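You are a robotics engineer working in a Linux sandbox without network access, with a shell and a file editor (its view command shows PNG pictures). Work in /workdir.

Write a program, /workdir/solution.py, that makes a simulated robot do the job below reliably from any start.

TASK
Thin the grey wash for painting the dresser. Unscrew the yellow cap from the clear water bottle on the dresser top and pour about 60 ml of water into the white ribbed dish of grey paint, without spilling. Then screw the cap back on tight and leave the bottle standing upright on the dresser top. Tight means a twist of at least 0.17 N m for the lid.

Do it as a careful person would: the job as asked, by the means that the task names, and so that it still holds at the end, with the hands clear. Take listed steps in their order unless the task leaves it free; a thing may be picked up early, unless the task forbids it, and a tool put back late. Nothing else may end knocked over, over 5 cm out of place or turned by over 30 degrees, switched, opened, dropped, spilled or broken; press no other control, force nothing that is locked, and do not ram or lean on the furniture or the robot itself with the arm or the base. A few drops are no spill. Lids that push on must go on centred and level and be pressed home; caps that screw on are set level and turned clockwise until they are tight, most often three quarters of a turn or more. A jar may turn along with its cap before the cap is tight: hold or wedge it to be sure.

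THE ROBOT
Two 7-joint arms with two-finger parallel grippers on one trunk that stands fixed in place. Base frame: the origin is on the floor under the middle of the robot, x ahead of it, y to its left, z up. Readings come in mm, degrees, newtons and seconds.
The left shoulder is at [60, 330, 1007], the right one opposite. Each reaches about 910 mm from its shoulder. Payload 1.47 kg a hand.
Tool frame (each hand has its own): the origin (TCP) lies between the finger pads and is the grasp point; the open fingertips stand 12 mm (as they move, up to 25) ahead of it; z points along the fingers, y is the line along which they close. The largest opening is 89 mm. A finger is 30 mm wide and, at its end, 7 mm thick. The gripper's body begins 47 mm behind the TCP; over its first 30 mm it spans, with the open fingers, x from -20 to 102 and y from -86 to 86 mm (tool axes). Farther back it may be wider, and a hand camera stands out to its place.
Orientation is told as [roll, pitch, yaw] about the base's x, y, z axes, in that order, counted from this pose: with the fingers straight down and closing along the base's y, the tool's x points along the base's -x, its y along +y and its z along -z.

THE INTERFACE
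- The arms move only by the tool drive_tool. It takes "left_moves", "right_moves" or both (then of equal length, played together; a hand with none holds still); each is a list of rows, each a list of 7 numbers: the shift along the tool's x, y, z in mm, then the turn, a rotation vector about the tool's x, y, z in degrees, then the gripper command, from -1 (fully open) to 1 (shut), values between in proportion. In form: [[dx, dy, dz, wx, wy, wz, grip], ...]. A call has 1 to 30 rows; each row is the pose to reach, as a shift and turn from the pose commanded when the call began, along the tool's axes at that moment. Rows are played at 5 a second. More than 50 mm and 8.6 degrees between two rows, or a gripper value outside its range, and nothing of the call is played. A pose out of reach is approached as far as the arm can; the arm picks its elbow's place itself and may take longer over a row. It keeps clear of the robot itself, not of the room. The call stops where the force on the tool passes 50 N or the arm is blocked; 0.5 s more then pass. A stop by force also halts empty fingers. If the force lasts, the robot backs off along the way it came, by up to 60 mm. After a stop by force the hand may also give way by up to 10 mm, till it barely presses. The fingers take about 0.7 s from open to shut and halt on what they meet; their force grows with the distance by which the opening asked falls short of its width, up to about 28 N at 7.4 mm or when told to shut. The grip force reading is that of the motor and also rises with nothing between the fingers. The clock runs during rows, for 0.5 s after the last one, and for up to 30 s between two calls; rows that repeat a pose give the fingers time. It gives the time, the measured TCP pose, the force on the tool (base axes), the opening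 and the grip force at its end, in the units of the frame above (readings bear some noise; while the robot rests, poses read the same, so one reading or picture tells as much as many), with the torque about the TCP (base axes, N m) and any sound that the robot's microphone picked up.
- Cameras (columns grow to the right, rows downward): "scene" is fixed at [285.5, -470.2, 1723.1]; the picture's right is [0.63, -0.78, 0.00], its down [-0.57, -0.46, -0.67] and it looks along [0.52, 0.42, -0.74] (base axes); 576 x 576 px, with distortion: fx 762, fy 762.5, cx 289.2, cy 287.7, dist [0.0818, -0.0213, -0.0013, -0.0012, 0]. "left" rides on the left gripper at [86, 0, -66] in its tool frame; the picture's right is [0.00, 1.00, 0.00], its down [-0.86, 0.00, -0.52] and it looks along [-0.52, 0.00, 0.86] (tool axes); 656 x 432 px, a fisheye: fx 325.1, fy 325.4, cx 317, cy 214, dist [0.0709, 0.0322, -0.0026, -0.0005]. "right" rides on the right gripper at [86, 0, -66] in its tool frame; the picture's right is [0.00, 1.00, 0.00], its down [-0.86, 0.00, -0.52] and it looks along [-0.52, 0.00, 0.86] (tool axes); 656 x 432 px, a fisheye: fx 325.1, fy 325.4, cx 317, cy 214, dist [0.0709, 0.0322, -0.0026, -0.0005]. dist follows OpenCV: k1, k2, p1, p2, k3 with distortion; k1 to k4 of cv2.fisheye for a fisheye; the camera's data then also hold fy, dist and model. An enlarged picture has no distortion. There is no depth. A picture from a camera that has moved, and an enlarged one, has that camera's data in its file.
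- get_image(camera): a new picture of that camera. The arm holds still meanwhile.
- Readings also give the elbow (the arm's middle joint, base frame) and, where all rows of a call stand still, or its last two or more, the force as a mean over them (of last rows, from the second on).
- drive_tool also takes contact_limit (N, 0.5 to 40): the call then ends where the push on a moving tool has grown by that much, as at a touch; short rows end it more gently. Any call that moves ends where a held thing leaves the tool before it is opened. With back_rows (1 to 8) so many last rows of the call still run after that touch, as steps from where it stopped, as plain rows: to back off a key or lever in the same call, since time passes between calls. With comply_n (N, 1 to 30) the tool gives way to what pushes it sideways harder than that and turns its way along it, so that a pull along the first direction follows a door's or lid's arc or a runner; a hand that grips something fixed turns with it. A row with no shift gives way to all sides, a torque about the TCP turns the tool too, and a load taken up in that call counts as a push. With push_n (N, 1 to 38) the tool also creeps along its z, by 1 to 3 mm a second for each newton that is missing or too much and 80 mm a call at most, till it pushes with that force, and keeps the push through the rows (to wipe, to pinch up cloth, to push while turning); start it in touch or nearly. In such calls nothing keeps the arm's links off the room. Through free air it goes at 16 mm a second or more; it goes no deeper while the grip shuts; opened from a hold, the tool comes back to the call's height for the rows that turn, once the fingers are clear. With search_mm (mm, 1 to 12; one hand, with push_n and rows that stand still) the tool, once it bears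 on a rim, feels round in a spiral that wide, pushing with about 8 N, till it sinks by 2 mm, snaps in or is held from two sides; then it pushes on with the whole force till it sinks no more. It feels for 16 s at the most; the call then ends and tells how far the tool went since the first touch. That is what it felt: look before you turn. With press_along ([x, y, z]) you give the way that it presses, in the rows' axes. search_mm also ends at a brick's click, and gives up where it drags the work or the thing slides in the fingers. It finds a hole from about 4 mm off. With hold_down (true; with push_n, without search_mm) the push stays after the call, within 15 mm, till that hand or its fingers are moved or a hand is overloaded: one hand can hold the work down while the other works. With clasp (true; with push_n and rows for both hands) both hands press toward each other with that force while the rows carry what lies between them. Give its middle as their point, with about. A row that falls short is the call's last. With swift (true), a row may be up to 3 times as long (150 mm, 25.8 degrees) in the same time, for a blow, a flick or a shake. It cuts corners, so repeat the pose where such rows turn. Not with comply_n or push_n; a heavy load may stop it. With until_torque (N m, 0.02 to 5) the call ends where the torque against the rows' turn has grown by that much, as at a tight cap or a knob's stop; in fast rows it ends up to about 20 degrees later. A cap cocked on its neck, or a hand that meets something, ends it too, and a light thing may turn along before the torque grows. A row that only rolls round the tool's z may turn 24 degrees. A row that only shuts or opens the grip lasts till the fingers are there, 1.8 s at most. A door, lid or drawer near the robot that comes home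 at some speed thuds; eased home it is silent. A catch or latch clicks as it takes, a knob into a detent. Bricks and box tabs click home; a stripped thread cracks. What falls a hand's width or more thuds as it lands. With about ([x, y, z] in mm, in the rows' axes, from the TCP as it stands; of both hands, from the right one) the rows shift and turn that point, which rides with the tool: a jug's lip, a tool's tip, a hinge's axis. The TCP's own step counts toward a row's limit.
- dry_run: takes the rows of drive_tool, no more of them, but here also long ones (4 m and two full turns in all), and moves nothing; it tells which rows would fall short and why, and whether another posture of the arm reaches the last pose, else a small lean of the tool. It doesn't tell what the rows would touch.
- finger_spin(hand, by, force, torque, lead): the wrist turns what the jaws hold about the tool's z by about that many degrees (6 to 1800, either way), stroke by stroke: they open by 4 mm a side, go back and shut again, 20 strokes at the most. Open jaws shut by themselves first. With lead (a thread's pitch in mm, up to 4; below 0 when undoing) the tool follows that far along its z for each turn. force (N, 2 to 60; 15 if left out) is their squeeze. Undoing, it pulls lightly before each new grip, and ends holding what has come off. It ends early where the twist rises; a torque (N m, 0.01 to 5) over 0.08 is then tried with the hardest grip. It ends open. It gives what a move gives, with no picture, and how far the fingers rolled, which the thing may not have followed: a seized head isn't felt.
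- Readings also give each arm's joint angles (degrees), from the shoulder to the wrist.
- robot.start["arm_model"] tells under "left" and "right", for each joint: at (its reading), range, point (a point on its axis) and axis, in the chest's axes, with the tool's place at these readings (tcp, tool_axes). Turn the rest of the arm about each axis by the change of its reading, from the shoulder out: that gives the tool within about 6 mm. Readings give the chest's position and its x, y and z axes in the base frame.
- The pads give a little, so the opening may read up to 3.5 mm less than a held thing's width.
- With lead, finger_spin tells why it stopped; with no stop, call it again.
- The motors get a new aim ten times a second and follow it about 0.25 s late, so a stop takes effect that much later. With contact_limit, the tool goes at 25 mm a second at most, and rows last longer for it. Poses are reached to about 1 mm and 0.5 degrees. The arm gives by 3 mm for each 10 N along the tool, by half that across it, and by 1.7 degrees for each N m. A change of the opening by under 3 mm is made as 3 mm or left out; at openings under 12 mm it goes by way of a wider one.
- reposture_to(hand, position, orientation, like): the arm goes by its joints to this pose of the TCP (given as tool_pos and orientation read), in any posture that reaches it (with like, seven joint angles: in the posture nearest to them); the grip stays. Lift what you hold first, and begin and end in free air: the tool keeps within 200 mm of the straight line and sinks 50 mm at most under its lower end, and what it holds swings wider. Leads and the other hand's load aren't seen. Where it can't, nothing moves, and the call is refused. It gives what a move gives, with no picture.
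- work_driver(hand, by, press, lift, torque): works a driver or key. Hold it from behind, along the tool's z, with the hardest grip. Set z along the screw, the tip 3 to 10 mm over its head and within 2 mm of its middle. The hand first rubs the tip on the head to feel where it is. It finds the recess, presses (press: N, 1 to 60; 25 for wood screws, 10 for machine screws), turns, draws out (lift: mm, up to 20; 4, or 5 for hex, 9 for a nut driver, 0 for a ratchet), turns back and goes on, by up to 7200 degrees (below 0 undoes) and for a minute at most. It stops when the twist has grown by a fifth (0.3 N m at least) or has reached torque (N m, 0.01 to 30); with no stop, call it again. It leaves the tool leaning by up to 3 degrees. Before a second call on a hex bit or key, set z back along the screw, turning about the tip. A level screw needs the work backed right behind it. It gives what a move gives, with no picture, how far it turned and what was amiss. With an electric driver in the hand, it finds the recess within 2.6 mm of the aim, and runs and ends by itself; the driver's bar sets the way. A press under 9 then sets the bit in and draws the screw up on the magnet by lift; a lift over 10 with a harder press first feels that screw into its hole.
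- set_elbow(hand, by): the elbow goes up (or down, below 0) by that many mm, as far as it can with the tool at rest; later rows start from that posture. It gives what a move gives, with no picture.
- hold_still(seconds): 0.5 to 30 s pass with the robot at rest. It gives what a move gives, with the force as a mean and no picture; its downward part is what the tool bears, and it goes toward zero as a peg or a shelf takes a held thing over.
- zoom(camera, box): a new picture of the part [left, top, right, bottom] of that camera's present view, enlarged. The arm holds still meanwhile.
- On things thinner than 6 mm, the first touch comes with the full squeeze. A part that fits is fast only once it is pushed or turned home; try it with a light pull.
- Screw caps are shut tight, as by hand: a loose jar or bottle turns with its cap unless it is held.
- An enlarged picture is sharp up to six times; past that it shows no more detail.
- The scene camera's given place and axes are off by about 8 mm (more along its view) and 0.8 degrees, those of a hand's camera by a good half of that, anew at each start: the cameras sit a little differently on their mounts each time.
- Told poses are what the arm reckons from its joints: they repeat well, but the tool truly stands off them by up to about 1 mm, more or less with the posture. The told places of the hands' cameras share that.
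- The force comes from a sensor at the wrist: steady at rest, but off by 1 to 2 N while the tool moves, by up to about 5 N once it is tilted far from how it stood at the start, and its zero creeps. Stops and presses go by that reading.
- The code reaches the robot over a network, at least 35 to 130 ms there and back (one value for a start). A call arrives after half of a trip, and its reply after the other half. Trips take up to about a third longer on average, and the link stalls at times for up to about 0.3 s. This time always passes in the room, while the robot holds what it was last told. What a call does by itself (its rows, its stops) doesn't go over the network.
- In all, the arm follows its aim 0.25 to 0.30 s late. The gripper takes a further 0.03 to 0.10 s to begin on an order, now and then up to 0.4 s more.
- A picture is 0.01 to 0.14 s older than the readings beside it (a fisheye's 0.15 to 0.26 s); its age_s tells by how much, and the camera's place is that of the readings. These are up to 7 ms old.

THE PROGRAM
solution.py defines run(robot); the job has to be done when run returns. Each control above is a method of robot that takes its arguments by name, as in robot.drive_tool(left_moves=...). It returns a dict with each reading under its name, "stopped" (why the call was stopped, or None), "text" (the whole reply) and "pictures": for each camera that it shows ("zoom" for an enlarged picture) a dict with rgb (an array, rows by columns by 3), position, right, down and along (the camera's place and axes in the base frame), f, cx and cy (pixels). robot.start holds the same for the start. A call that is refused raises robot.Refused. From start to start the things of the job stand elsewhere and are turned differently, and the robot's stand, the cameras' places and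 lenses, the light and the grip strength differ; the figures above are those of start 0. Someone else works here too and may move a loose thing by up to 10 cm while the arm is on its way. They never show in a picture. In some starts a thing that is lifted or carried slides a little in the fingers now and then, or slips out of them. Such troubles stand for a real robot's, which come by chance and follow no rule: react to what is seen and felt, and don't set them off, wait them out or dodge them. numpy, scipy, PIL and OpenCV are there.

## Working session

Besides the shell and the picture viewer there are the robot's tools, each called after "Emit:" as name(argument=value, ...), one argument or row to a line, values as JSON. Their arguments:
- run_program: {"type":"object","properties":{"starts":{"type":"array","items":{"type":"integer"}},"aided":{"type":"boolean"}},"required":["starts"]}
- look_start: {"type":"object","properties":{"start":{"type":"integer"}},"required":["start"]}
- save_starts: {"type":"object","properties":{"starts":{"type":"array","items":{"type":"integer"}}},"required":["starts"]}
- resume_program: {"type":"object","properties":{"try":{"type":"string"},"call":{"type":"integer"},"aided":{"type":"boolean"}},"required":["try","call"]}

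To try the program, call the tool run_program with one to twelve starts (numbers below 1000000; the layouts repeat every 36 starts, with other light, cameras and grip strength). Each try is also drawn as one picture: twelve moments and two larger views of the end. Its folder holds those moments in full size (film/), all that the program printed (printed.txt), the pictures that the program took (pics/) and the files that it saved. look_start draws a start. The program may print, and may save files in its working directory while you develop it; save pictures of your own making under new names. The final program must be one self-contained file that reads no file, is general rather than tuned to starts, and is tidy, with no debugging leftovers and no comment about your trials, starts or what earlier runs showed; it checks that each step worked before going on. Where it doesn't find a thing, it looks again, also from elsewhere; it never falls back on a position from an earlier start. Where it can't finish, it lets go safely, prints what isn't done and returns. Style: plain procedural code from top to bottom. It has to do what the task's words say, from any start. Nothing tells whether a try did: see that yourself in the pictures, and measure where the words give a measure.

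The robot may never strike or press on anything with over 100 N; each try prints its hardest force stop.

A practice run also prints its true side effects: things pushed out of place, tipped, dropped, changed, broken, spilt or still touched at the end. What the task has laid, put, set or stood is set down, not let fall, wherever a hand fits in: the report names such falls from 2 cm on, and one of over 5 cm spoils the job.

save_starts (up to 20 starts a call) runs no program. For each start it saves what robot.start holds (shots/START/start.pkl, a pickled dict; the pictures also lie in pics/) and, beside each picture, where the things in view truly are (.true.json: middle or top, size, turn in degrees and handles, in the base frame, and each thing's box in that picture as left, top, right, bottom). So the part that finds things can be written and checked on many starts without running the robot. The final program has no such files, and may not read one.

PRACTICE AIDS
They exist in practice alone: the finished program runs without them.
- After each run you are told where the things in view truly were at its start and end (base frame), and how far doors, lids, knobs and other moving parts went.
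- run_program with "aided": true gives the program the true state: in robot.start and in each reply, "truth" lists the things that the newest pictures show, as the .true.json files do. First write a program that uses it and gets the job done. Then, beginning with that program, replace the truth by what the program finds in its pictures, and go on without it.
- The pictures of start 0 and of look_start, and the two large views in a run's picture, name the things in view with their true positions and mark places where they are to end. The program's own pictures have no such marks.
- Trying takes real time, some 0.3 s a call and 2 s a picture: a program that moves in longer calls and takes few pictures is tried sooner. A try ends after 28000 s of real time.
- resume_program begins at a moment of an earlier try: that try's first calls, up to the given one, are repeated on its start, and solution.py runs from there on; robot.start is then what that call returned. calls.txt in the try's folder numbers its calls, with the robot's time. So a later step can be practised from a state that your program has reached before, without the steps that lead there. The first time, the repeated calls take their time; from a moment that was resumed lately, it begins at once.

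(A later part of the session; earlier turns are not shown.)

```bash
cd /workdir/dev; cat p2_plan.py; cat p3_see.py; cat off.py t2.py cam.py
```

```text
# ---------------------------------------------------------------- reach and clearance

UPPER_ARM = (52.5, 293.0)
FOREARM = (-77.5, 342.5)
WRIST_OFFSET = 76.0
HAND_LENGTH = 247.0
HAND_BALLS = np.array([
    [0, 45, 5, 16], [0, -45, 5, 16], [0, 50, -25, 18], [0, -50, -25, 18], [0, 64, -58, 16], [0, -64, -58, 16],
    [0, 22, -75, 30], [0, -22, -75, 30], [0, 14, -120, 40], [0, -14, -120, 40], [-38, 0, -100, 24],
    [88, 0, -82, 22], [0, 0, -170, 42], [0, 0, -215, 44], [0, 0, -250, 46]], float)


def unit(vectors):
    return vectors / (np.linalg.norm(vectors, axis=-1, keepdims=True) + 1e-9)


def dot(a, b):
    return (a * b).sum(-1)


def posture(hand, poses):
    """The elbow-up postures for a list of poses.

    Gives the joint angles, the margin to the nearest joint limit, and balls that cover arm and hand.
    """
    positions, axes = np.array([p for p, _ in poses]), np.array([a for _, a in poses])
    shoulder = job.shoulder[hand]
    along = axes[:, :, 2]
    upper, fore = np.hypot(*UPPER_ARM), np.hypot(*FOREARM)
    upper_lean, fore_lean = np.arctan2(*UPPER_ARM), np.arctan2(*FOREARM)
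    wrist = positions - HAND_LENGTH * along + 30 * UP
    for _ in range(14):
        reach = wrist - shoulder
        swing = np.arctan2(reach[:, 1], reach[:, 0])
        out = np.stack([np.cos(swing), np.sin(swing), 0 * swing], -1)
        stretch = (dot(reach, reach) - upper ** 2 - fore ** 2) / (2 * upper * fore)
        bend = np.arccos(np.clip(stretch, -1, 1))
        lean = np.arctan2(dot(reach, out), reach[:, 2]) - np.arctan2(fore * np.sin(bend), upper + fore * np.cos(bend))
        slope = lean + bend - fore_lean
        forearm = np.sin(slope)[:, None] * out + np.cos(slope)[:, None] * UP
        offset = unit(forearm - dot(forearm, along)[:, None] * along)
        miss = positions - HAND_LENGTH * along - WRIST_OFFSET * offset - wrist
        wrist = wrist + 0.7 * miss
    normal, hinge = np.cross(UP, out), unit(np.cross(forearm, along))
    joints = np.degrees(np.stack([
        swing, lean - upper_lean, 0 * swing, bend + upper_lean - fore_lean,
        np.arctan2(dot(np.cross(normal, hinge), forearm), dot(normal, hinge)),
        np.arccos(np.clip(dot(forearm, along), -1, 1)),
        np.arctan2(dot(np.cross(offset, axes[:, :, 0]), along), dot(offset, axes[:, :, 0]))], -1))
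    joints[:, ::2] *= -SIDE[hand]
    margin = np.min([joints[:, 3] - 34, 170 - joints[:, 3], 174 - abs(joints[:, 4]), joints[:, 5] - 12,
                     175 - joints[:, 5], 174 - abs(joints[:, 6])], 0)
    margin[np.linalg.norm(miss, axis=1) > 3] = -50
    elbow = shoulder + upper * (np.sin(lean)[:, None] * out + np.cos(lean)[:, None] * UP)
    bone = wrist - FOREARM[1] * forearm
    centres = [(shoulder + elbow) / 2, elbow] + [bone + share * (wrist - bone) for share in (0, 0.25, 0.5, 0.75, 1)]
    centres = np.concatenate([np.stack(centres, 1),
                              positions[:, None] + np.einsum("nij,mj->nmi", axes, HAND_BALLS[:, :3])], 1)
    return SimpleNamespace(joints=joints, margin=margin, centres=centres,
                           radii=np.r_[70, 80, 65, 55, 55, 58, 64, HAND_BALLS[:, 3]])


def gap_to_post(centres, radii, place, radius, height):
    out = np.hypot(centres[..., 0] - place[0], centres[..., 1] - place[1]) - radius
    over = centres[..., 2] - job.top - height
    return float((np.hypot(np.maximum(out, 0), np.maximum(over, 0)) - radii).min())


def gap_to_room(centres, radii):
    """The least distance to the dresser top, the wall, and the things that stand at both its ends."""
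    x, y, z = centres[..., 0] - job.front, centres[..., 1], centres[..., 2] - job.top

    def corner(*outside):
        return np.sqrt(sum(np.maximum(distance, 0) ** 2 for distance in outside))

    return float((np.min([corner(-x, z), DRESSER_DEPTH + 10 - x,
                          corner(290 - x, job.left_end - y, z - 340),
                          corner(225 - x, job.left_end + 110 - y, z - 340),
                          corner(295 - x, y - job.right_end, z - 95),
                          corner(170 - x, y - job.right_end + 170, z - 260)], 0) - radii).min())


def gap_between(one, other):
    apart = np.linalg.norm(one.centres.reshape(-1, 1, len(one.radii), 1, 3)
                           - other.centres.reshape(1, -1, 1, len(other.radii), 3), axis=-1)
    return float((apart - one.radii[:, None] - other.radii).min())


def bare_within(place):
    """How far around a place the dresser top is bare."""
    i = np.clip(round((place[0] - job.map.x) / job.map.cell), 0, job.map.free.shape[0] - 1)
    j = np.clip(round((place[1] - job.map.y) / job.map.cell), 0, job.map.free.shape[1] - 1)
    return float(job.map.free[i, j])


def ease(hand, poses):
    """How freely a hand can hold the bottle at these poses: below zero it cannot."""
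    arm = posture(hand, poses)
    if arm.joints[:, 4].min() < 0:
        return -99.0
    gap = min(gap_to_room(arm.centres, arm.radii),
              gap_to_post(arm.centres, arm.radii, job.dish, DISH_RADIUS, DISH_HEIGHT))
    return float(min(arm.margin.min(), gap - 2))


def side_pose(place, heading, lift=0.0, back=0.0):
    axes = level_axes(heading)
    return above(place, GRIP_HEIGHT + lift) - back * axes[:, 2], axes


def headings(hand):
    """A hand comes from its own side, which leaves the middle to the other one."""
    return [-SIDE[hand] * angle for angle in range(10, 101, 5)]


def best_of(options, enough=18.0):
    """From (ease, cost, choice): the cheapest choice, where ease short of enough counts as a cost."""
    rated = [(cost + 6 * max(0.0, enough - free), free, choice) for free, cost, choice in options if free > 0]
    return min(rated, key=lambda item: item[0]) if rated else None


def plan_grasp(hand, place):
    options = []
    for heading in headings(hand):
        poses = [side_pose(place, heading, lift, back) for lift, back in ((0, 0), (0, 35), (0, 70), (35, 130), (60, 0))]
        options.append((ease(hand, poses), 0.3 * abs(abs(heading) - 50), heading))
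    return best_of(options)


def pour_pose(hand, heading, tilt, lip=None):
    """The pose that holds the bottle at this tilt: low over the dresser, its lip moving in over the dish."""
    level = level_axes(heading)
    way = -SIDE[hand] * level[:, 1]
    axes = level @ turn(UP, -SIDE[hand] * tilt)
    lip = np.array([BOTTLE_HEIGHT - GRIP_HEIGHT, -SIDE[hand] * MOUTH_RADIUS, 0]) if lip is None else lip
    sine, cosine = np.sin(np.radians(tilt)), np.cos(np.radians(tilt))
    foot = BOTTLE_HEIGHT * cosine + (BOTTLE_RADIUS - MOUTH_RADIUS) * sine
    knuckle = (lip[0] + 16) * cosine + (78 - MOUTH_RADIUS) * sine
    height = max(foot + 26, knuckle + 20, DISH_HEIGHT + 38)
    short = 8 + 115 * max(0.0, 1 - tilt / 58) ** 1.3
    return above(job.dish, height) - short * way - axes @ lip, axes


def plan_pour(hand):
    options = []
    for heading in headings(hand):
        poses = [pour_pose(hand, heading, tilt) for tilt in (0, 20, 40, 60, 75, 95)]
        body = np.array([p + a[:, 0] * along for p, a in poses for along in (-85, -30, 30)])
        free = min(ease(hand, poses), gap_to_room(body, 30.0) + 8, poses[0][0][0] - job.front + 25)
        options.append((free, 0.3 * abs(abs(heading) - 50) + max(0.0, job.front + 45 - poses[0][0][0]), heading))
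    return best_of(options)


def plan_carry(hand, start, end):
    """A path for the upright bottle from one pose to another, as low as what lies under it allows."""
    track = line(start, end, step=14, swing=4)
    lift = 15.0 if min(bare_within(p) for p, _ in track) > BOTTLE_RADIUS + 8 else 32.0
    if min(flat_distance(p, job.dish) for p, _ in track) < BOTTLE_RADIUS + DISH_RADIUS + 18:
        lift = DISH_HEIGHT + 28
    for lift in (lift, DISH_HEIGHT + 28):
        poses = [(above(p, GRIP_HEIGHT + lift), axes) for p, axes in [start] + track]
        free = ease(hand, poses[::2] + poses[-1:])
        if free > 4:
            break
    return free, lift, poses


def cap_pose(hand, place, height, wrist):
    """The capper upright over a place, with its last joint at this angle."""
    toward = np.array(place[:2]) - job.shoulder[hand][:2]
    yaw = np.degrees(np.arctan2(toward[1], toward[0])) + 180 + SIDE[hand] * wrist
    return above(place, height), down_axes(yaw)


def plan_work(hand, start, pour_heading):
    """A place to stand the bottle where the other hand reaches the cap, and the holder's heading there."""
    pour_start = pour_pose(hand, pour_heading, 0)
    places = [np.array([x, y]) for x in job.front + np.arange(55, 200, 20) for y in range(-300, 341, 20)]
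    places = [place for place in places if bare_within(place) > BOTTLE_RADIUS + 14
              and flat_distance(place, job.dish) > BOTTLE_RADIUS + DISH_RADIUS + 35] + [start[0][:2]]
    reach = posture(OTHER[hand], [cap_pose(OTHER[hand], place, CAP_MIDDLE + 45, 0) for place in places]).margin

    def detour(place):
        way = flat_distance(place, start[0])
        return (0.2 * (way + 2 * flat_distance(place, pour_start[0])) + 25 * (way > 1)
                + max(0.0, job.front + 75 - place[0]))

    options = []
    for place, margin in sorted(zip(places, reach), key=lambda item: detour(item[0]) + 6 * max(0, 18 - item[1])):
        if margin < 4:
            continue
        capper = posture(OTHER[hand], [cap_pose(OTHER[hand], place, CAP_MIDDLE + 8, 0)])
        capper.centres, capper.radii = capper.centres[:, :7], capper.radii[:7]
        rated = []
        for heading in headings(hand)[::2] + [heading_of(start[1])]:
            poses = [side_pose(place, heading), side_pose(place, heading, back=90)]
            free = min(ease(hand, poses), gap_between(posture(hand, poses[:1]), capper) - 30)
            rated.append((free, 0.2 * (abs(heading - heading_of(start[1])) + abs(heading - pour_heading)), heading))
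        best = best_of(rated)
        if best:
            pose = side_pose(place, best[2])
            there, back = plan_carry(hand, start, pose), plan_carry(hand, pose, pour_start)
            options.append((min(best[1], margin, there[0] + 6, back[0] + 6),
                            detour(place) + 0.4 * (there[1] + back[1]), (place, best[2])))
        if sum(free > 0 for free, _, _ in options) >= 14:
            break
    return best_of(options)


def plan_job(hand):
    """Grasp, work place and pour for this hand as the holder, with their cost; None if it can't do all."""
    grasp, pour = plan_grasp(hand, job.bottle), plan_pour(hand)
    work = grasp and pour and plan_work(hand, side_pose(job.bottle, grasp[2]), pour[2])
    return work and SimpleNamespace(cost=grasp[0] + work[0] + pour[0], grasp=grasp[2], pour=pour[2],
                                    place=work[2][0], heading=work[2][1])


def plan_parking(hand, holder_poses):
    """The nearest place over the dresser where the capper is clear of the holder's path."""
    holder = posture(OTHER[hand], holder_poses)
    bottle = SimpleNamespace(radii=np.array([34.0, 34, 34, 30, 18]), centres=np.array(
        [[p + a[:, 0] * along for along in (-80, -35, 10, 45, 80)] for p, a in holder_poses]))
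    position, axes = job.aim[hand]
    places = [above((x, y), height) for x in job.front + np.arange(40, 260, 35) for y in range(-420, 421, 35)
              for height in (CAP_MIDDLE + 45, CAP_MIDDLE + 110, CAP_MIDDLE + 180)]
    places = [position] + sorted(places, key=lambda p: flat_distance(p, position) + 2.5 * abs(p[2] - position[2])
                                 + 1.5 * max(0.0, job.front + 100 - p[0]))
    wrist = posture(hand, [(position, axes)]).joints[0, 6]
    for place in places:
        pose = cap_pose(hand, place, place[2] - job.top, wrist)
        arm = posture(hand, [pose])
        if (arm.joints[0, 3] > 42 and gap_to_room(arm.centres, arm.radii) > 30
                and min(gap_between(arm, holder), gap_between(arm, bottle)) > 45):
            return pose
    raise Trouble("there is no room to hold the cap out of the way")


# ---------------------------------------------------------------- pictures

def picture(camera):
    return job.robot.get_image(camera=camera)["pictures"][camera]


def camera_axes(view):
    return np.array([view["right"], view["down"], view["along"]], float)


def distort(view, x, y):
    """Lens model: from the ideal picture plane (for a fisheye, angles) to the real one."""
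    k = view.get("dist")
    r2 = x * x + y * y
    if view.get("model") == "fisheye":
        gain = 1 + r2 * (k[0] + r2 * (k[1] + r2 * (k[2] + r2 * k[3])))
        return x * gain, y * gain
    if k is None:
        return x, y
    r2 = np.minimum(r2, 1.5)
    gain = 1 + r2 * (k[0] + r2 * (k[1] + r2 * k[4]))
    return (x * gain + 2 * k[2] * x * y + k[3] * (r2 + 2 * x * x),
            y * gain + k[2] * (r2 + 2 * y * y) + 2 * k[3] * x * y)


def project(view, points):
    x, y, z = np.moveaxis((np.asarray(points, float) - view["position"]) @ camera_axes(view).T, -1, 0)
    if view.get("model") == "fisheye":
        off = np.hypot(x, y) + 1e-9
        scale = np.minimum(np.arctan2(off, z), 1.6) / off
    else:
        scale = 1 / np.maximum(z, 1e-3)
    x, y = distort(view, x * scale, y * scale)
    return np.stack([view["f"] * x + view["cx"], view.get("fy", view["f"]) * y + view["cy"]], -1)


def rays(view, pixels):
    pixels = np.asarray(pixels, float)
    u = (pixels[..., 0] - view["cx"]) / view["f"]
    v = (pixels[..., 1] - view["cy"]) / view.get("fy", view["f"])
    x, y = u, v
    for _ in range(15):
        du, dv = distort(view, x, y)
        x, y = x + 0.8 * (u - du), y + 0.8 * (v - dv)
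    off = np.hypot(x, y) + 1e-9
    z = off / np.tan(off) if view.get("model") == "fisheye" else np.ones_like(x)
    ray = np.stack([x, y, z], -1) @ camera_axes(view)
    return ray / np.linalg.norm(ray, axis=-1, keepdims=True)


def sample(view, image, points):
    """The image's values at these points in space; nan outside the picture."""
    pixels = np.clip(project(view, points), -1e4, 1e4).astype(np.float32)
    flat = pixels.reshape(-1, pixels.shape[-2], 2)
    values = cv2.remap(image.astype(np.float32), flat[..., 0], flat[..., 1], cv2.INTER_LINEAR,
                       borderMode=cv2.BORDER_CONSTANT, borderValue=(np.nan,) * 4)
    return values.reshape(pixels.shape[:-1] + image.shape[2:])


def circle(radius, height, count=48):
    angles = np.linspace(0, 2 * np.pi, count, endpoint=False)
    return np.stack([radius * np.cos(angles), radius * np.sin(angles), np.full(count, float(height))], -1)


def outline(*circles):
    return np.vstack([circle(radius, height) for radius, height in circles])


CAP_SHAPE = outline((14.0, 6.5), (15.8, 4.5), (15.8, -6.5))
RING_SHAPE = outline((15.2, 2.3), (15.2, -2.3))
CAPPED_SHAPE = np.vstack([CAP_SHAPE, RING_SHAPE + (RING_MIDDLE - CAP_MIDDLE) * UP])


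def yellow_blobs(view, join=0):
    """Outlines (as pixels) of the strongly yellow patches in a picture."""
    rgb = cv2.GaussianBlur(view["rgb"].astype(np.float32), (0, 0), 0.8)
    red, green, blue = np.moveaxis(rgb, -1, 0)
    strength = np.minimum(red, green) - blue
    core = (strength > 0.4 * np.maximum(red, green)) & (strength > 18) & (red > 0.92 * green)
    joined = ndimage.binary_dilation(core, iterations=join) if join else core
    labels, _ = ndimage.label(joined)
    blobs = []
    for index, box in enumerate(ndimage.find_objects(labels), 1):
        box = tuple(slice(max(0, part.start - 4), part.stop + 4) for part in box)
        own = (labels[box] == index) & core[box]
        if own.sum() < 12:
            continue
        near = cv2.dilate(own.astype(np.uint8), np.ones((3, 3), np.uint8))
        peak = ndimage.maximum_filter(np.where(own, strength[box], 0), 7)
        share = np.where(near, strength[box] / np.maximum(peak, 1), 0)
        fine = cv2.resize(share.astype(np.float32), None, fx=4, fy=4, interpolation=cv2.INTER_LINEAR) > 0.5
        hull = cv2.convexHull(np.argwhere(fine)[:, ::-1].astype(np.int32))[:, 0]
        pixels = (hull + 0.5) / 4 - 0.5 + [box[1].start, box[0].start]
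        cut = pixels.min() < 1.5 or (pixels.max(0) > np.array(rgb.shape[1::-1]) - 2.5).any()
        blobs.append(SimpleNamespace(pixels=pixels, middle=(pixels.min(0) + pixels.max(0)) / 2, cut=cut,
                                     area=fine.sum() / 16, filled=fine.sum() / max(1, cv2.contourArea(hull))))
    return blobs


def fit_outline(view, blob, shape, height=None):
    """Where a convex shape must be to show as this blob, at a given height or at any.

    Returns the place and the mean misfit of the two outlines in mm.
    """
    eye = np.array(view["position"], float)
    ahead = rays(view, blob.middle)
    across = np.cross(ahead, view["down"])
    across /= np.linalg.norm(across)
    angles = np.linspace(0, 2 * np.pi, 32, endpoint=False)
    ways = np.outer(np.cos(angles), across) + np.outer(np.sin(angles), np.cross(ahead, across))

    def extent(vectors):
        return ((vectors @ ways.T) / np.maximum(vectors @ ahead, 1e-3)[:, None]).max(0)

    seen = extent(rays(view, blob.pixels))
    if height is None:
        distance = extent(shape + 200 * ahead).mean() * 200 / seen.mean()
    else:
        distance = float(np.clip((height - eye[2]) / min(ahead[2], -0.02), 30, 5000))
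    guess = eye + distance * ahead

    def place(values):
        return values if height is None else np.append(values, height)

    fit = least_squares(lambda values: (extent(shape + place(values) - eye) - seen) * distance,
                        guess if height is None else guess[:2], loss="soft_l1", f_scale=0.4, max_nfev=40)
    return place(fit.x), float(np.abs(fit.fun).mean())


def over_dresser(place):
    return 380 < place[0] < 1000 and abs(place[1]) < 650


def find_bottle(views):
    """The yellow cap on its bottle, where at least two cameras agree on it; else None."""
    found = []
    for number, view in enumerate(views):
        for blob in yellow_blobs(view, join=1):
            if blob.filled < 0.7 or blob.cut:
                continue
            place, misfit = fit_outline(view, blob, CAPPED_SHAPE, job.top + CAP_MIDDLE)
            if over_dresser(place) and misfit < 4.5:
                found.append((number, place, place - view["position"]))
    best = None
    for _, place, _ in found:
        weight, total, seen_by = np.zeros((3, 3)), np.zeros(3), set()
        for number, other, sight in found:
            distance = np.linalg.norm(sight)
            sideways = np.eye(3) - np.outer(sight, sight) / distance ** 2
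            if number not in seen_by and np.linalg.norm(sideways @ (other - place)) < 18 + 0.025 * distance:
                seen_by.add(number)
                weight += sideways / (distance + 300) ** 2
                total += sideways @ other / (distance + 300) ** 2
        if len(seen_by) >= 2 and (best is None or len(seen_by) > best[0]):
            best = len(seen_by), np.linalg.solve(weight[:2, :2], total[:2] - weight[:2, 2] * place[2])
    return None if best is None else best[1]


def dish_match(view, xs, ys):
    """For a grid of places, how much the picture looks like a pale dish on dark wood there."""
    grey = cv2.GaussianBlur(view["rgb"].min(2).astype(np.float32), (0, 0), 0.7)
    bright = np.log(grey + 8)
    grid = np.stack(np.meshgrid(xs, ys, [job.top], indexing="ij"), -1)[:, :, 0]
    facing = np.arctan2(view["position"][1] - grid[..., 1], view["position"][0] - grid[..., 0])

    def at(radius, height, angle):
        angle = facing + np.radians(angle)
        offset = np.stack([radius * np.cos(angle), radius * np.sin(angle), np.full_like(angle, height)], -1)
        return sample(view, bright, grid + offset)

    steps = [at(43, 48, angle) - at(58, 50, angle) for angle in range(105, 256, 25)]
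    steps += [at(45, 8, angle) - at(57, 0, angle) for angle in range(-75, 76, 25)]
    steps += [at(44, height, angle) - at(58, height, angle) for angle in (-90, 90) for height in (20, 40)]
    return np.nan_to_num(np.clip(steps, -0.3, 0.8)).mean(0) / 0.8


def find_dish(views, near=None, reach=130):
    """The dish, from as many views as show it; else None."""
    if near is None:
        xs, ys = np.arange(job.front + 20, job.front + DRESSER_DEPTH, 4.0), np.arange(-500, 550, 4.0)
    else:
        xs, ys = (np.arange(middle - reach, middle + reach, 3.0) for middle in near[:2])
    matches = [dish_match(view, xs, ys) for view in views]
    total = sum(ndimage.maximum_filter(np.maximum(match, 0) ** 3, 5) for match in matches)
    i, j = np.unravel_index(np.argmax(ndimage.gaussian_filter(total, 1)), total.shape)
    window = np.s_[max(0, i - 6):i + 7, max(0, j - 6):j + 7]
    places, weights = [], []
    for view, match in zip(views, matches):
        part = match[window]
        if part.max() > 0.68:
            share = np.maximum(part - 0.9 * part.max(), 0)
            places.append([share.sum(1) @ xs[window[0]], share.sum(0) @ ys[window[1]]] / share.sum())
            weights.append(part.max() ** 4 / np.linalg.norm(above(places[-1], 0) - view["position"]) ** 2)
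    return np.average(places, 0, weights) if places else None


def map_dresser(views):
    """Find the front edge of the dresser top, and which parts of the top are bare wood."""
    xs, ys = np.arange(340, 1060, 4.0), np.arange(-600, 700, 4.0)
    grid = np.stack(np.meshgrid(xs, ys, [job.top], indexing="ij"), -1)[:, :, 0]
    tops = [np.log(sample(view, cv2.GaussianBlur(view["rgb"].astype(np.float32), (0, 0), 1), grid) + 6)
            for view in views]
    with warnings.catch_warnings():
        warnings.simplefilter("ignore")
        across = np.nanmean([np.nanmedian(top[:, (ys > -300) & (ys < 400)], 1) for top in tops], 0)
    rise = np.nan_to_num(np.roll(across, -2, 0) - np.roll(across, 2, 0))
    back = xs[np.argmax(np.where((xs > 780) & (xs < 1040), rise.mean(1), 0))]
    job.front = xs[np.argmax(np.where(abs(xs - back + DRESSER_DEPTH) < 45, rise[:, 0] - 1.3 * rise[:, 1], -9))]
    on_top = ((xs > job.front + 6) & (xs < back - 10))[:, None] & np.ones(len(ys), bool)
    bare = np.zeros(on_top.shape, bool)
    for top in tops:
        light, redness = top[..., 1], ndimage.gaussian_filter(top[..., 0] - top[..., 1], 1)
        usual = on_top & (abs(ys - 50) < 350) & np.isfinite(redness)
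        bare |= (light < np.median(light[usual]) + 0.55) & (redness > np.percentile(redness[usual], 25) - 0.1)
    things = ndimage.binary_opening(on_top & ~bare, iterations=1)
    job.map = SimpleNamespace(x=xs[0], y=ys[0], cell=4.0, things=things, grid=grid)


def mark_clutter():
    """Take the bottle and the dish off the map, and note where the things at the dresser's ends begin."""
    x, y = job.map.grid[..., 0], job.map.grid[..., 1]
    from_bottle, from_dish = (np.hypot(x - place[0], y - place[1]) for place in (job.bottle, job.dish))
    things = job.map.things & (from_bottle > BOTTLE_RADIUS + 15) & (from_dish > DISH_RADIUS + 15)
    job.map.free = job.map.cell * ndimage.distance_transform_edt(~things)
    at_left = things & (x > job.front + 260) & (y > 280) & (from_bottle > 110) & (from_dish > 110)
    job.left_end = np.percentile(y[at_left], 2) - 40 if at_left.sum() > 30 else 360.0
    job.left_end = max(job.left_end, job.bottle[1] + 70)
    job.right_end = min(-280.0, job.dish[1] - 65, job.bottle[1] - 90)


import sys,pickle,json,glob
from cam import load,look
src=''.join(open(f'/workdir/dev/{p}.py').read() for p in ['p1_move','p2_plan','p3_see','p4_job'] if glob.glob(f'/workdir/dev/{p}.py'))
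exec(src)
np.set_printoptions(precision=1,suppress=True,linewidth=200)
job.top=863.
exec(open('off.py').read())
import time,os
job.shoulder={'left':np.array([60,330,1007.]),'right':np.array([60,-330,1007.])}
print(posture('left',[((598,130,970),level_axes(-55))]).joints,posture('right',[(np.array([520,40,1066.]),down_axes(120))]).joints,posture('right',[cap_pose('right',(520,40),203,100)]).joints,posture('left',[cap_pose('left',(520,40),203,100)]).joints)
rng=np.random.default_rng(0);bad=0;relay=0;n=0
for i in [k for k in range(36) if k not in (18,21,27)]+[18,21,27]:
    P,T=look(i if i not in (18,21,27) else {18:16,21:9,27:26}[i]);T=load(i)[1]
    map_dresser([P['left'],P['right']])
    b0,d0=np.array(T['water bottle']['centre'][:2]),np.array(T['paint dish']['centre'][:2]);job.bottle,job.dish=b0,d0;mark_clutter()
    t=time.time();pl={h:plan_job(h) for h in HANDS}
    f=lambda p:None if not p else f'{p.cost:.0f} g{p.grasp} w{p.place.astype(int).tolist()} {p.heading:.0f} p{p.pour}'
    print(i,job.front,int(job.left_end),b0.astype(int),d0.astype(int),f(pl['left']),'|',f(pl['right']),round(time.time()-t,1))
import numpy as np, cv2, pickle, json
def axes(c): return np.array([c['right'],c['down'],c['along']],float)
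def project(c,P):
    X=(np.asarray(P,float)-c['position'])@axes(c).T
    d=c.get('dist'); model=c.get('model')
    if model=='fisheye':
        r=np.hypot(X[...,0],X[...,1])+1e-9;t=np.arctan2(r,X[...,2]);t2=t*t
        s=t*(1+t2*(d[0]+t2*(d[1]+t2*(d[2]+t2*d[3]))))/r
        x,y=X[...,0]*s,X[...,1]*s
    else:
        z=np.maximum(X[...,2],1e-3);x,y=X[...,0]/z,X[...,1]/z
        if model=='radial':
            r2=np.minimum(x*x+y*y,1.5);k=1+r2*(d[0]+r2*(d[1]+r2*d[4]))
            x,y=x*k+2*d[2]*x*y+d[3]*(r2+2*x*x),y*k+d[2]*(r2+2*y*y)+2*d[3]*x*y
    return np.stack([c['f']*x+c['cx'],c.get('fy',c['f'])*y+c['cy']],-1)
def load(i):
    s=pickle.load(open(f'/workdir/shots/{i}/start.pkl','rb'));T={}
    for c in ['scene','left','right']:
        for t in json.load(open(f'/workdir/shots/{i}/pics/000_{c}.true.json'))['things']: T[t['name']]=t
    return s,T
def ortho(c,z,x0=380,x1=1050,y0=-800,y1=800,step=4):
    X,Y=np.meshgrid(np.arange(x1,x0,-step),np.arange(y1,y0,-step),indexing='ij')
    uv=project(c,np.stack([X,Y,np.full(X.shape,z)],-1)).astype(np.float32)
    return cv2.remap(c['rgb'],uv[...,0],uv[...,1],cv2.INTER_LINEAR)
import glob
def look(i):
    d=pickle.load(open(glob.glob(f'/workdir/runs/0[01]?_start{36+i}/look.pkl')[0],'rb'));_,T=load(i)
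    return d['pics'],{**T,**d['truth']}
```

```bash
cd /workdir; ls runs; ls runs/006_start34/pics | tail -50; cat dev/e4.py dev/e5.py dev/e6.py dev/lib0.py; cat dev/mont.py
```

```text
003_start34
004_start34
005_start34
006_start34
007_start34
008_start26
009_start36
009_start37
009_start38
009_start39
009_start40
009_start41
009_start42
009_start43
009_start44
009_start45
009_start46
009_start47
010_start48
010_start49
010_start50
010_start51
010_start52
010_start53
010_start54
010_start55
010_start56
010_start57
010_start58
010_start59
011_start60
011_start61
011_start62
011_start63
011_start64
011_start65
011_start66
011_start67
011_start68
011_start69
011_start70
011_start71
098_left.json
098_left.png
117_left.json
117_left.png
118_zoom.json
118_zoom.png
128_left.json
128_left.png
129_zoom.json
129_zoom.png
135_scene.json
135_scene.png
def run(robot):
    init(robot);h='left';c='right'
    G.r=robot.hold_still(seconds=.5);sync(h);sync(c);G.grip={h:1,c:1}
    R=side_R(-60)
    move(h,[650,-42,1008],R,turn=4);w=np.array([520,40,987.])
    move(h,w+[0,0,15],step=12)
    o=[]
    for k in range(6):
        move(h,w+[0,0,20],hold=3);a=mf(h)[2];move(h,w+[0,0,10],hold=3);o.append((a,mf(h)[2]))
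    print(np.array(o).T)
    move(h,w+[0,0,-5],step=3,contact_limit=3);rep('down',h)
    z=G.cmd[h][0][2]
    for k in range(8):
        move(h,[520,40,z+3],step=3);still(.5);a=mf(h)[2];t=G.r['clock'];pz=meas(h)[0][2]
        move(h,grip=g_of(68),hold=2);b=mf(h)[2];t2=G.r['clock'];still(.5);b2=mf(h)[2]
        print(k,pz,a,b,b2,'W',round(b-a,2),round(b2-a,2),t2-t,G.r[h+'_width'],tail()[50:])
        move(h,[520,40,z]);move(h,grip=1)
    pic(h)
    top=np.array([519.5,40.6,1066.]);Rc=down_R(120)
    q=[20,10,10,80,0,90,-157]
    move(c,top+[0,0,35],step=20);rep('over',c);pic(h);pic(c)
    move(c,top+[0,0,-3],step=2,contact_limit=4);rep('touch',c);pic(c)
    for k in range(12):
        p,Rc=G.cmd[c]
        ok=move(c,p,Rc@rotm([0,0,1],27),turn=5,hold=2,push_n=4,until_torque=.25);sync(c);rep(str(k),c);print('   ',G.r[h+'_wrist_torque'],tail())
        if not ok: break
    pic(c)
import pickle
def run(robot):
    init(robot);h='left';c='right';log=[]
    move(c,G.cmd[c][0]+[-50,-200,0])
    cam=robot.start['pictures']['scene'];C=np.array(cam['position'])
    for p in [np.array([560,130,1180.])]:
        v=p-C;v/=np.linalg.norm(v)
        for mode in (0,1):
            z=np.cross([0,0,1],v);z/=np.linalg.norm(z);z=-z
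            z=np.array([.75,-.66,0]);z-=v*(z@v);z/=np.linalg.norm(z)
            y=v if mode==0 else np.cross(z,v)
            if np.cross(y,z)[2]<0 and mode==0: y=-y
            R=np.array([np.cross(y,z),y,z]).T
            q,ok=ik(G.m[h],p,R,[10,5,-10,145,123,74,-100]);print(q,ok)
            repost(h,p,R,q)
            for g in ([-1] if mode==0 else [g_of(60),g_of(31)]):
                move(h,grip=g,hold=1)
                pc=p-R[:,2]*110;X=np.array([cam['right'],cam['down'],cam['along']])@(pc-C);u,w=cam['f']*X[:2]/X[2]+[cam['cx'],cam['cy']]
                z_=robot.zoom(camera='scene',box=[u-130,w-130,u+130,w+130])['pictures']['zoom'];log.append((z_,meas(h),mode))
    pickle.dump(log,open('log.pkl','wb'))
import pickle
def run(robot):
    init(robot);mv={}
    for h,y in (('left',170),('right',-170)):
        p0,Ra=G.cmd[h];p=np.array([380,y,1310.]);R=rpy2R([0,-18,0]);w=Rot.from_matrix(Ra.T@R).as_rotvec()
        mv[h+'_moves']=[[*map(float,Ra.T@(p-p0)*t),*map(float,np.degrees(w)*t),-1] for t in np.arange(1,9)/8]
    G.r=robot.drive_tool(**mv);out={'pics':{},'truth':{},'r':{k:v for k,v in G.r.items() if k!='pictures'}}
    for c in ('left','right','scene'):
        r=robot.get_image(camera=c);out['pics'][c]=r['pictures'][c]
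        for t in r['truth']: out['truth'][t['name']]=t
    pickle.dump(out,open('look.pkl','wb'))

import time
np.set_printoptions(precision=2,suppress=True,linewidth=200)
class S: pass
G=S()
def init(robot):
    G.robot=robot;G.r=robot.start;G.cmd={};G.grip={'left':-1,'right':-1}
    for h in ('left','right'): sync(h)
    if 'arm_model' in robot.start: G.m={h:arm(robot.start,h) for h in ('left','right')}
def meas(h): return np.array(G.r[h+'_tool_pos'],float),rpy2R(G.r[h+'_orientation'])
def sync(h): G.cmd[h]=meas(h)
def rep(tag,h):
    r=G.r;p,R=meas(h);c=G.cmd[h]
    print(tag,h[0],'t',r['clock'],'p',p,'err',p-c[0],np.degrees(Rot.from_matrix(R@c[1].T).as_rotvec()).round(1),'F',r[h+'_force'],'T',r[h+'_wrist_torque'],'w',r[h+'_width'],r[h+'_finger_force'],'q',np.round(r[h+'_joint angles']).astype(int),r['stopped'] or '')
def g_of(w): return float(np.clip(1-2*w/89,-1,1))
def path(h,poses,grip=None,**kw):
    if grip is not None: G.grip[h]=grip
    for k in range(0,len(poses),30):
        p0,R0_=G.cmd[h];ch=poses[k:k+30]
        rows=[[*map(float,R0_.T@(p-p0)),*map(float,np.degrees(Rot.from_matrix(R0_.T@R).as_rotvec())),G.grip[h]] for p,R in ch]
        G.r=G.robot.drive_tool(**{h+'_moves':rows},**kw)
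        if G.r['stopped']: sync(h);return False
        G.cmd[h]=ch[-1]
    return True
def move(h,p=None,R=None,grip=None,step=30,turn=7,hold=0,**kw):
    p0,Ra=G.cmd[h];p=p0 if p is None else np.array(p,float);R=Ra if R is None else R
    w=Rot.from_matrix(Ra.T@R).as_rotvec()
    n=int(max(1,np.ceil(np.linalg.norm(p-p0)/step),np.ceil(np.degrees(np.linalg.norm(w))/turn)))
    poses=[(p0+(p-p0)*t,Ra@Rot.from_rotvec(w*t).as_matrix()) for t in np.arange(1,n+1)/n]
    return path(h,poses+[poses[-1]]*hold,grip,**kw)
def repost(h,p,R,like=None):
    kw={} if like is None else dict(like=[float(x) for x in like])
    G.r=G.robot.reposture_to(hand=h,position=[float(x) for x in p],orientation=[float(x) for x in R2rpy(R)],**kw)
    G.cmd[h]=(np.array(p,float),R)
def still(s):
    G.r=G.robot.hold_still(seconds=s);return G.r
def truth(n,r=None):
    r=r or G.r
    for t in r['truth']:
        if t['name']==n: return t
def down_R(yaw): return rpy2R([0,0,yaw])
def pic(c): return G.robot.get_image(camera=c)['pictures'][c]
def mf(h): return np.array(G.r[h+'_mean force'])
def tail(): return ' | '.join(l for l in G.r['text'].split('\n') if not l.startswith(('left_','right_','chest','clock')))
import sys,cv2,numpy as np
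cols=int(sys.argv[1]);W=int(sys.argv[2]);ims=[]
for f in sys.argv[3:]:
    a=cv2.imread(f);H=W*432//656;s=min(W/a.shape[1],H/a.shape[0]);a=cv2.resize(a,None,fx=s,fy=s,interpolation=cv2.INTER_AREA)
    b=np.zeros((H,W,3),np.uint8);b[:a.shape[0],:a.shape[1]]=(255*(a/255.)**.7).astype(np.uint8)[:H,:W]
    cv2.putText(b,f.split('/')[-1][:-4],(3,14),0,.45,(0,255,0));ims.append(b)
while len(ims)%cols: ims.append(ims[0]*0)
cv2.imwrite('/workdir/pics/v.png',np.vstack([np.hstack(ims[i:i+cols]) for i in range(0,len(ims),cols)]))
```

```bash
cd /workdir; python dev/mont.py 2 656 runs/006_start34/pics/098_left.png runs/006_start34/pics/117_left.png runs/006_start34/pics/128_left.png runs/006_start34/pics/129_zoom.png
```

```text
(no output)
```

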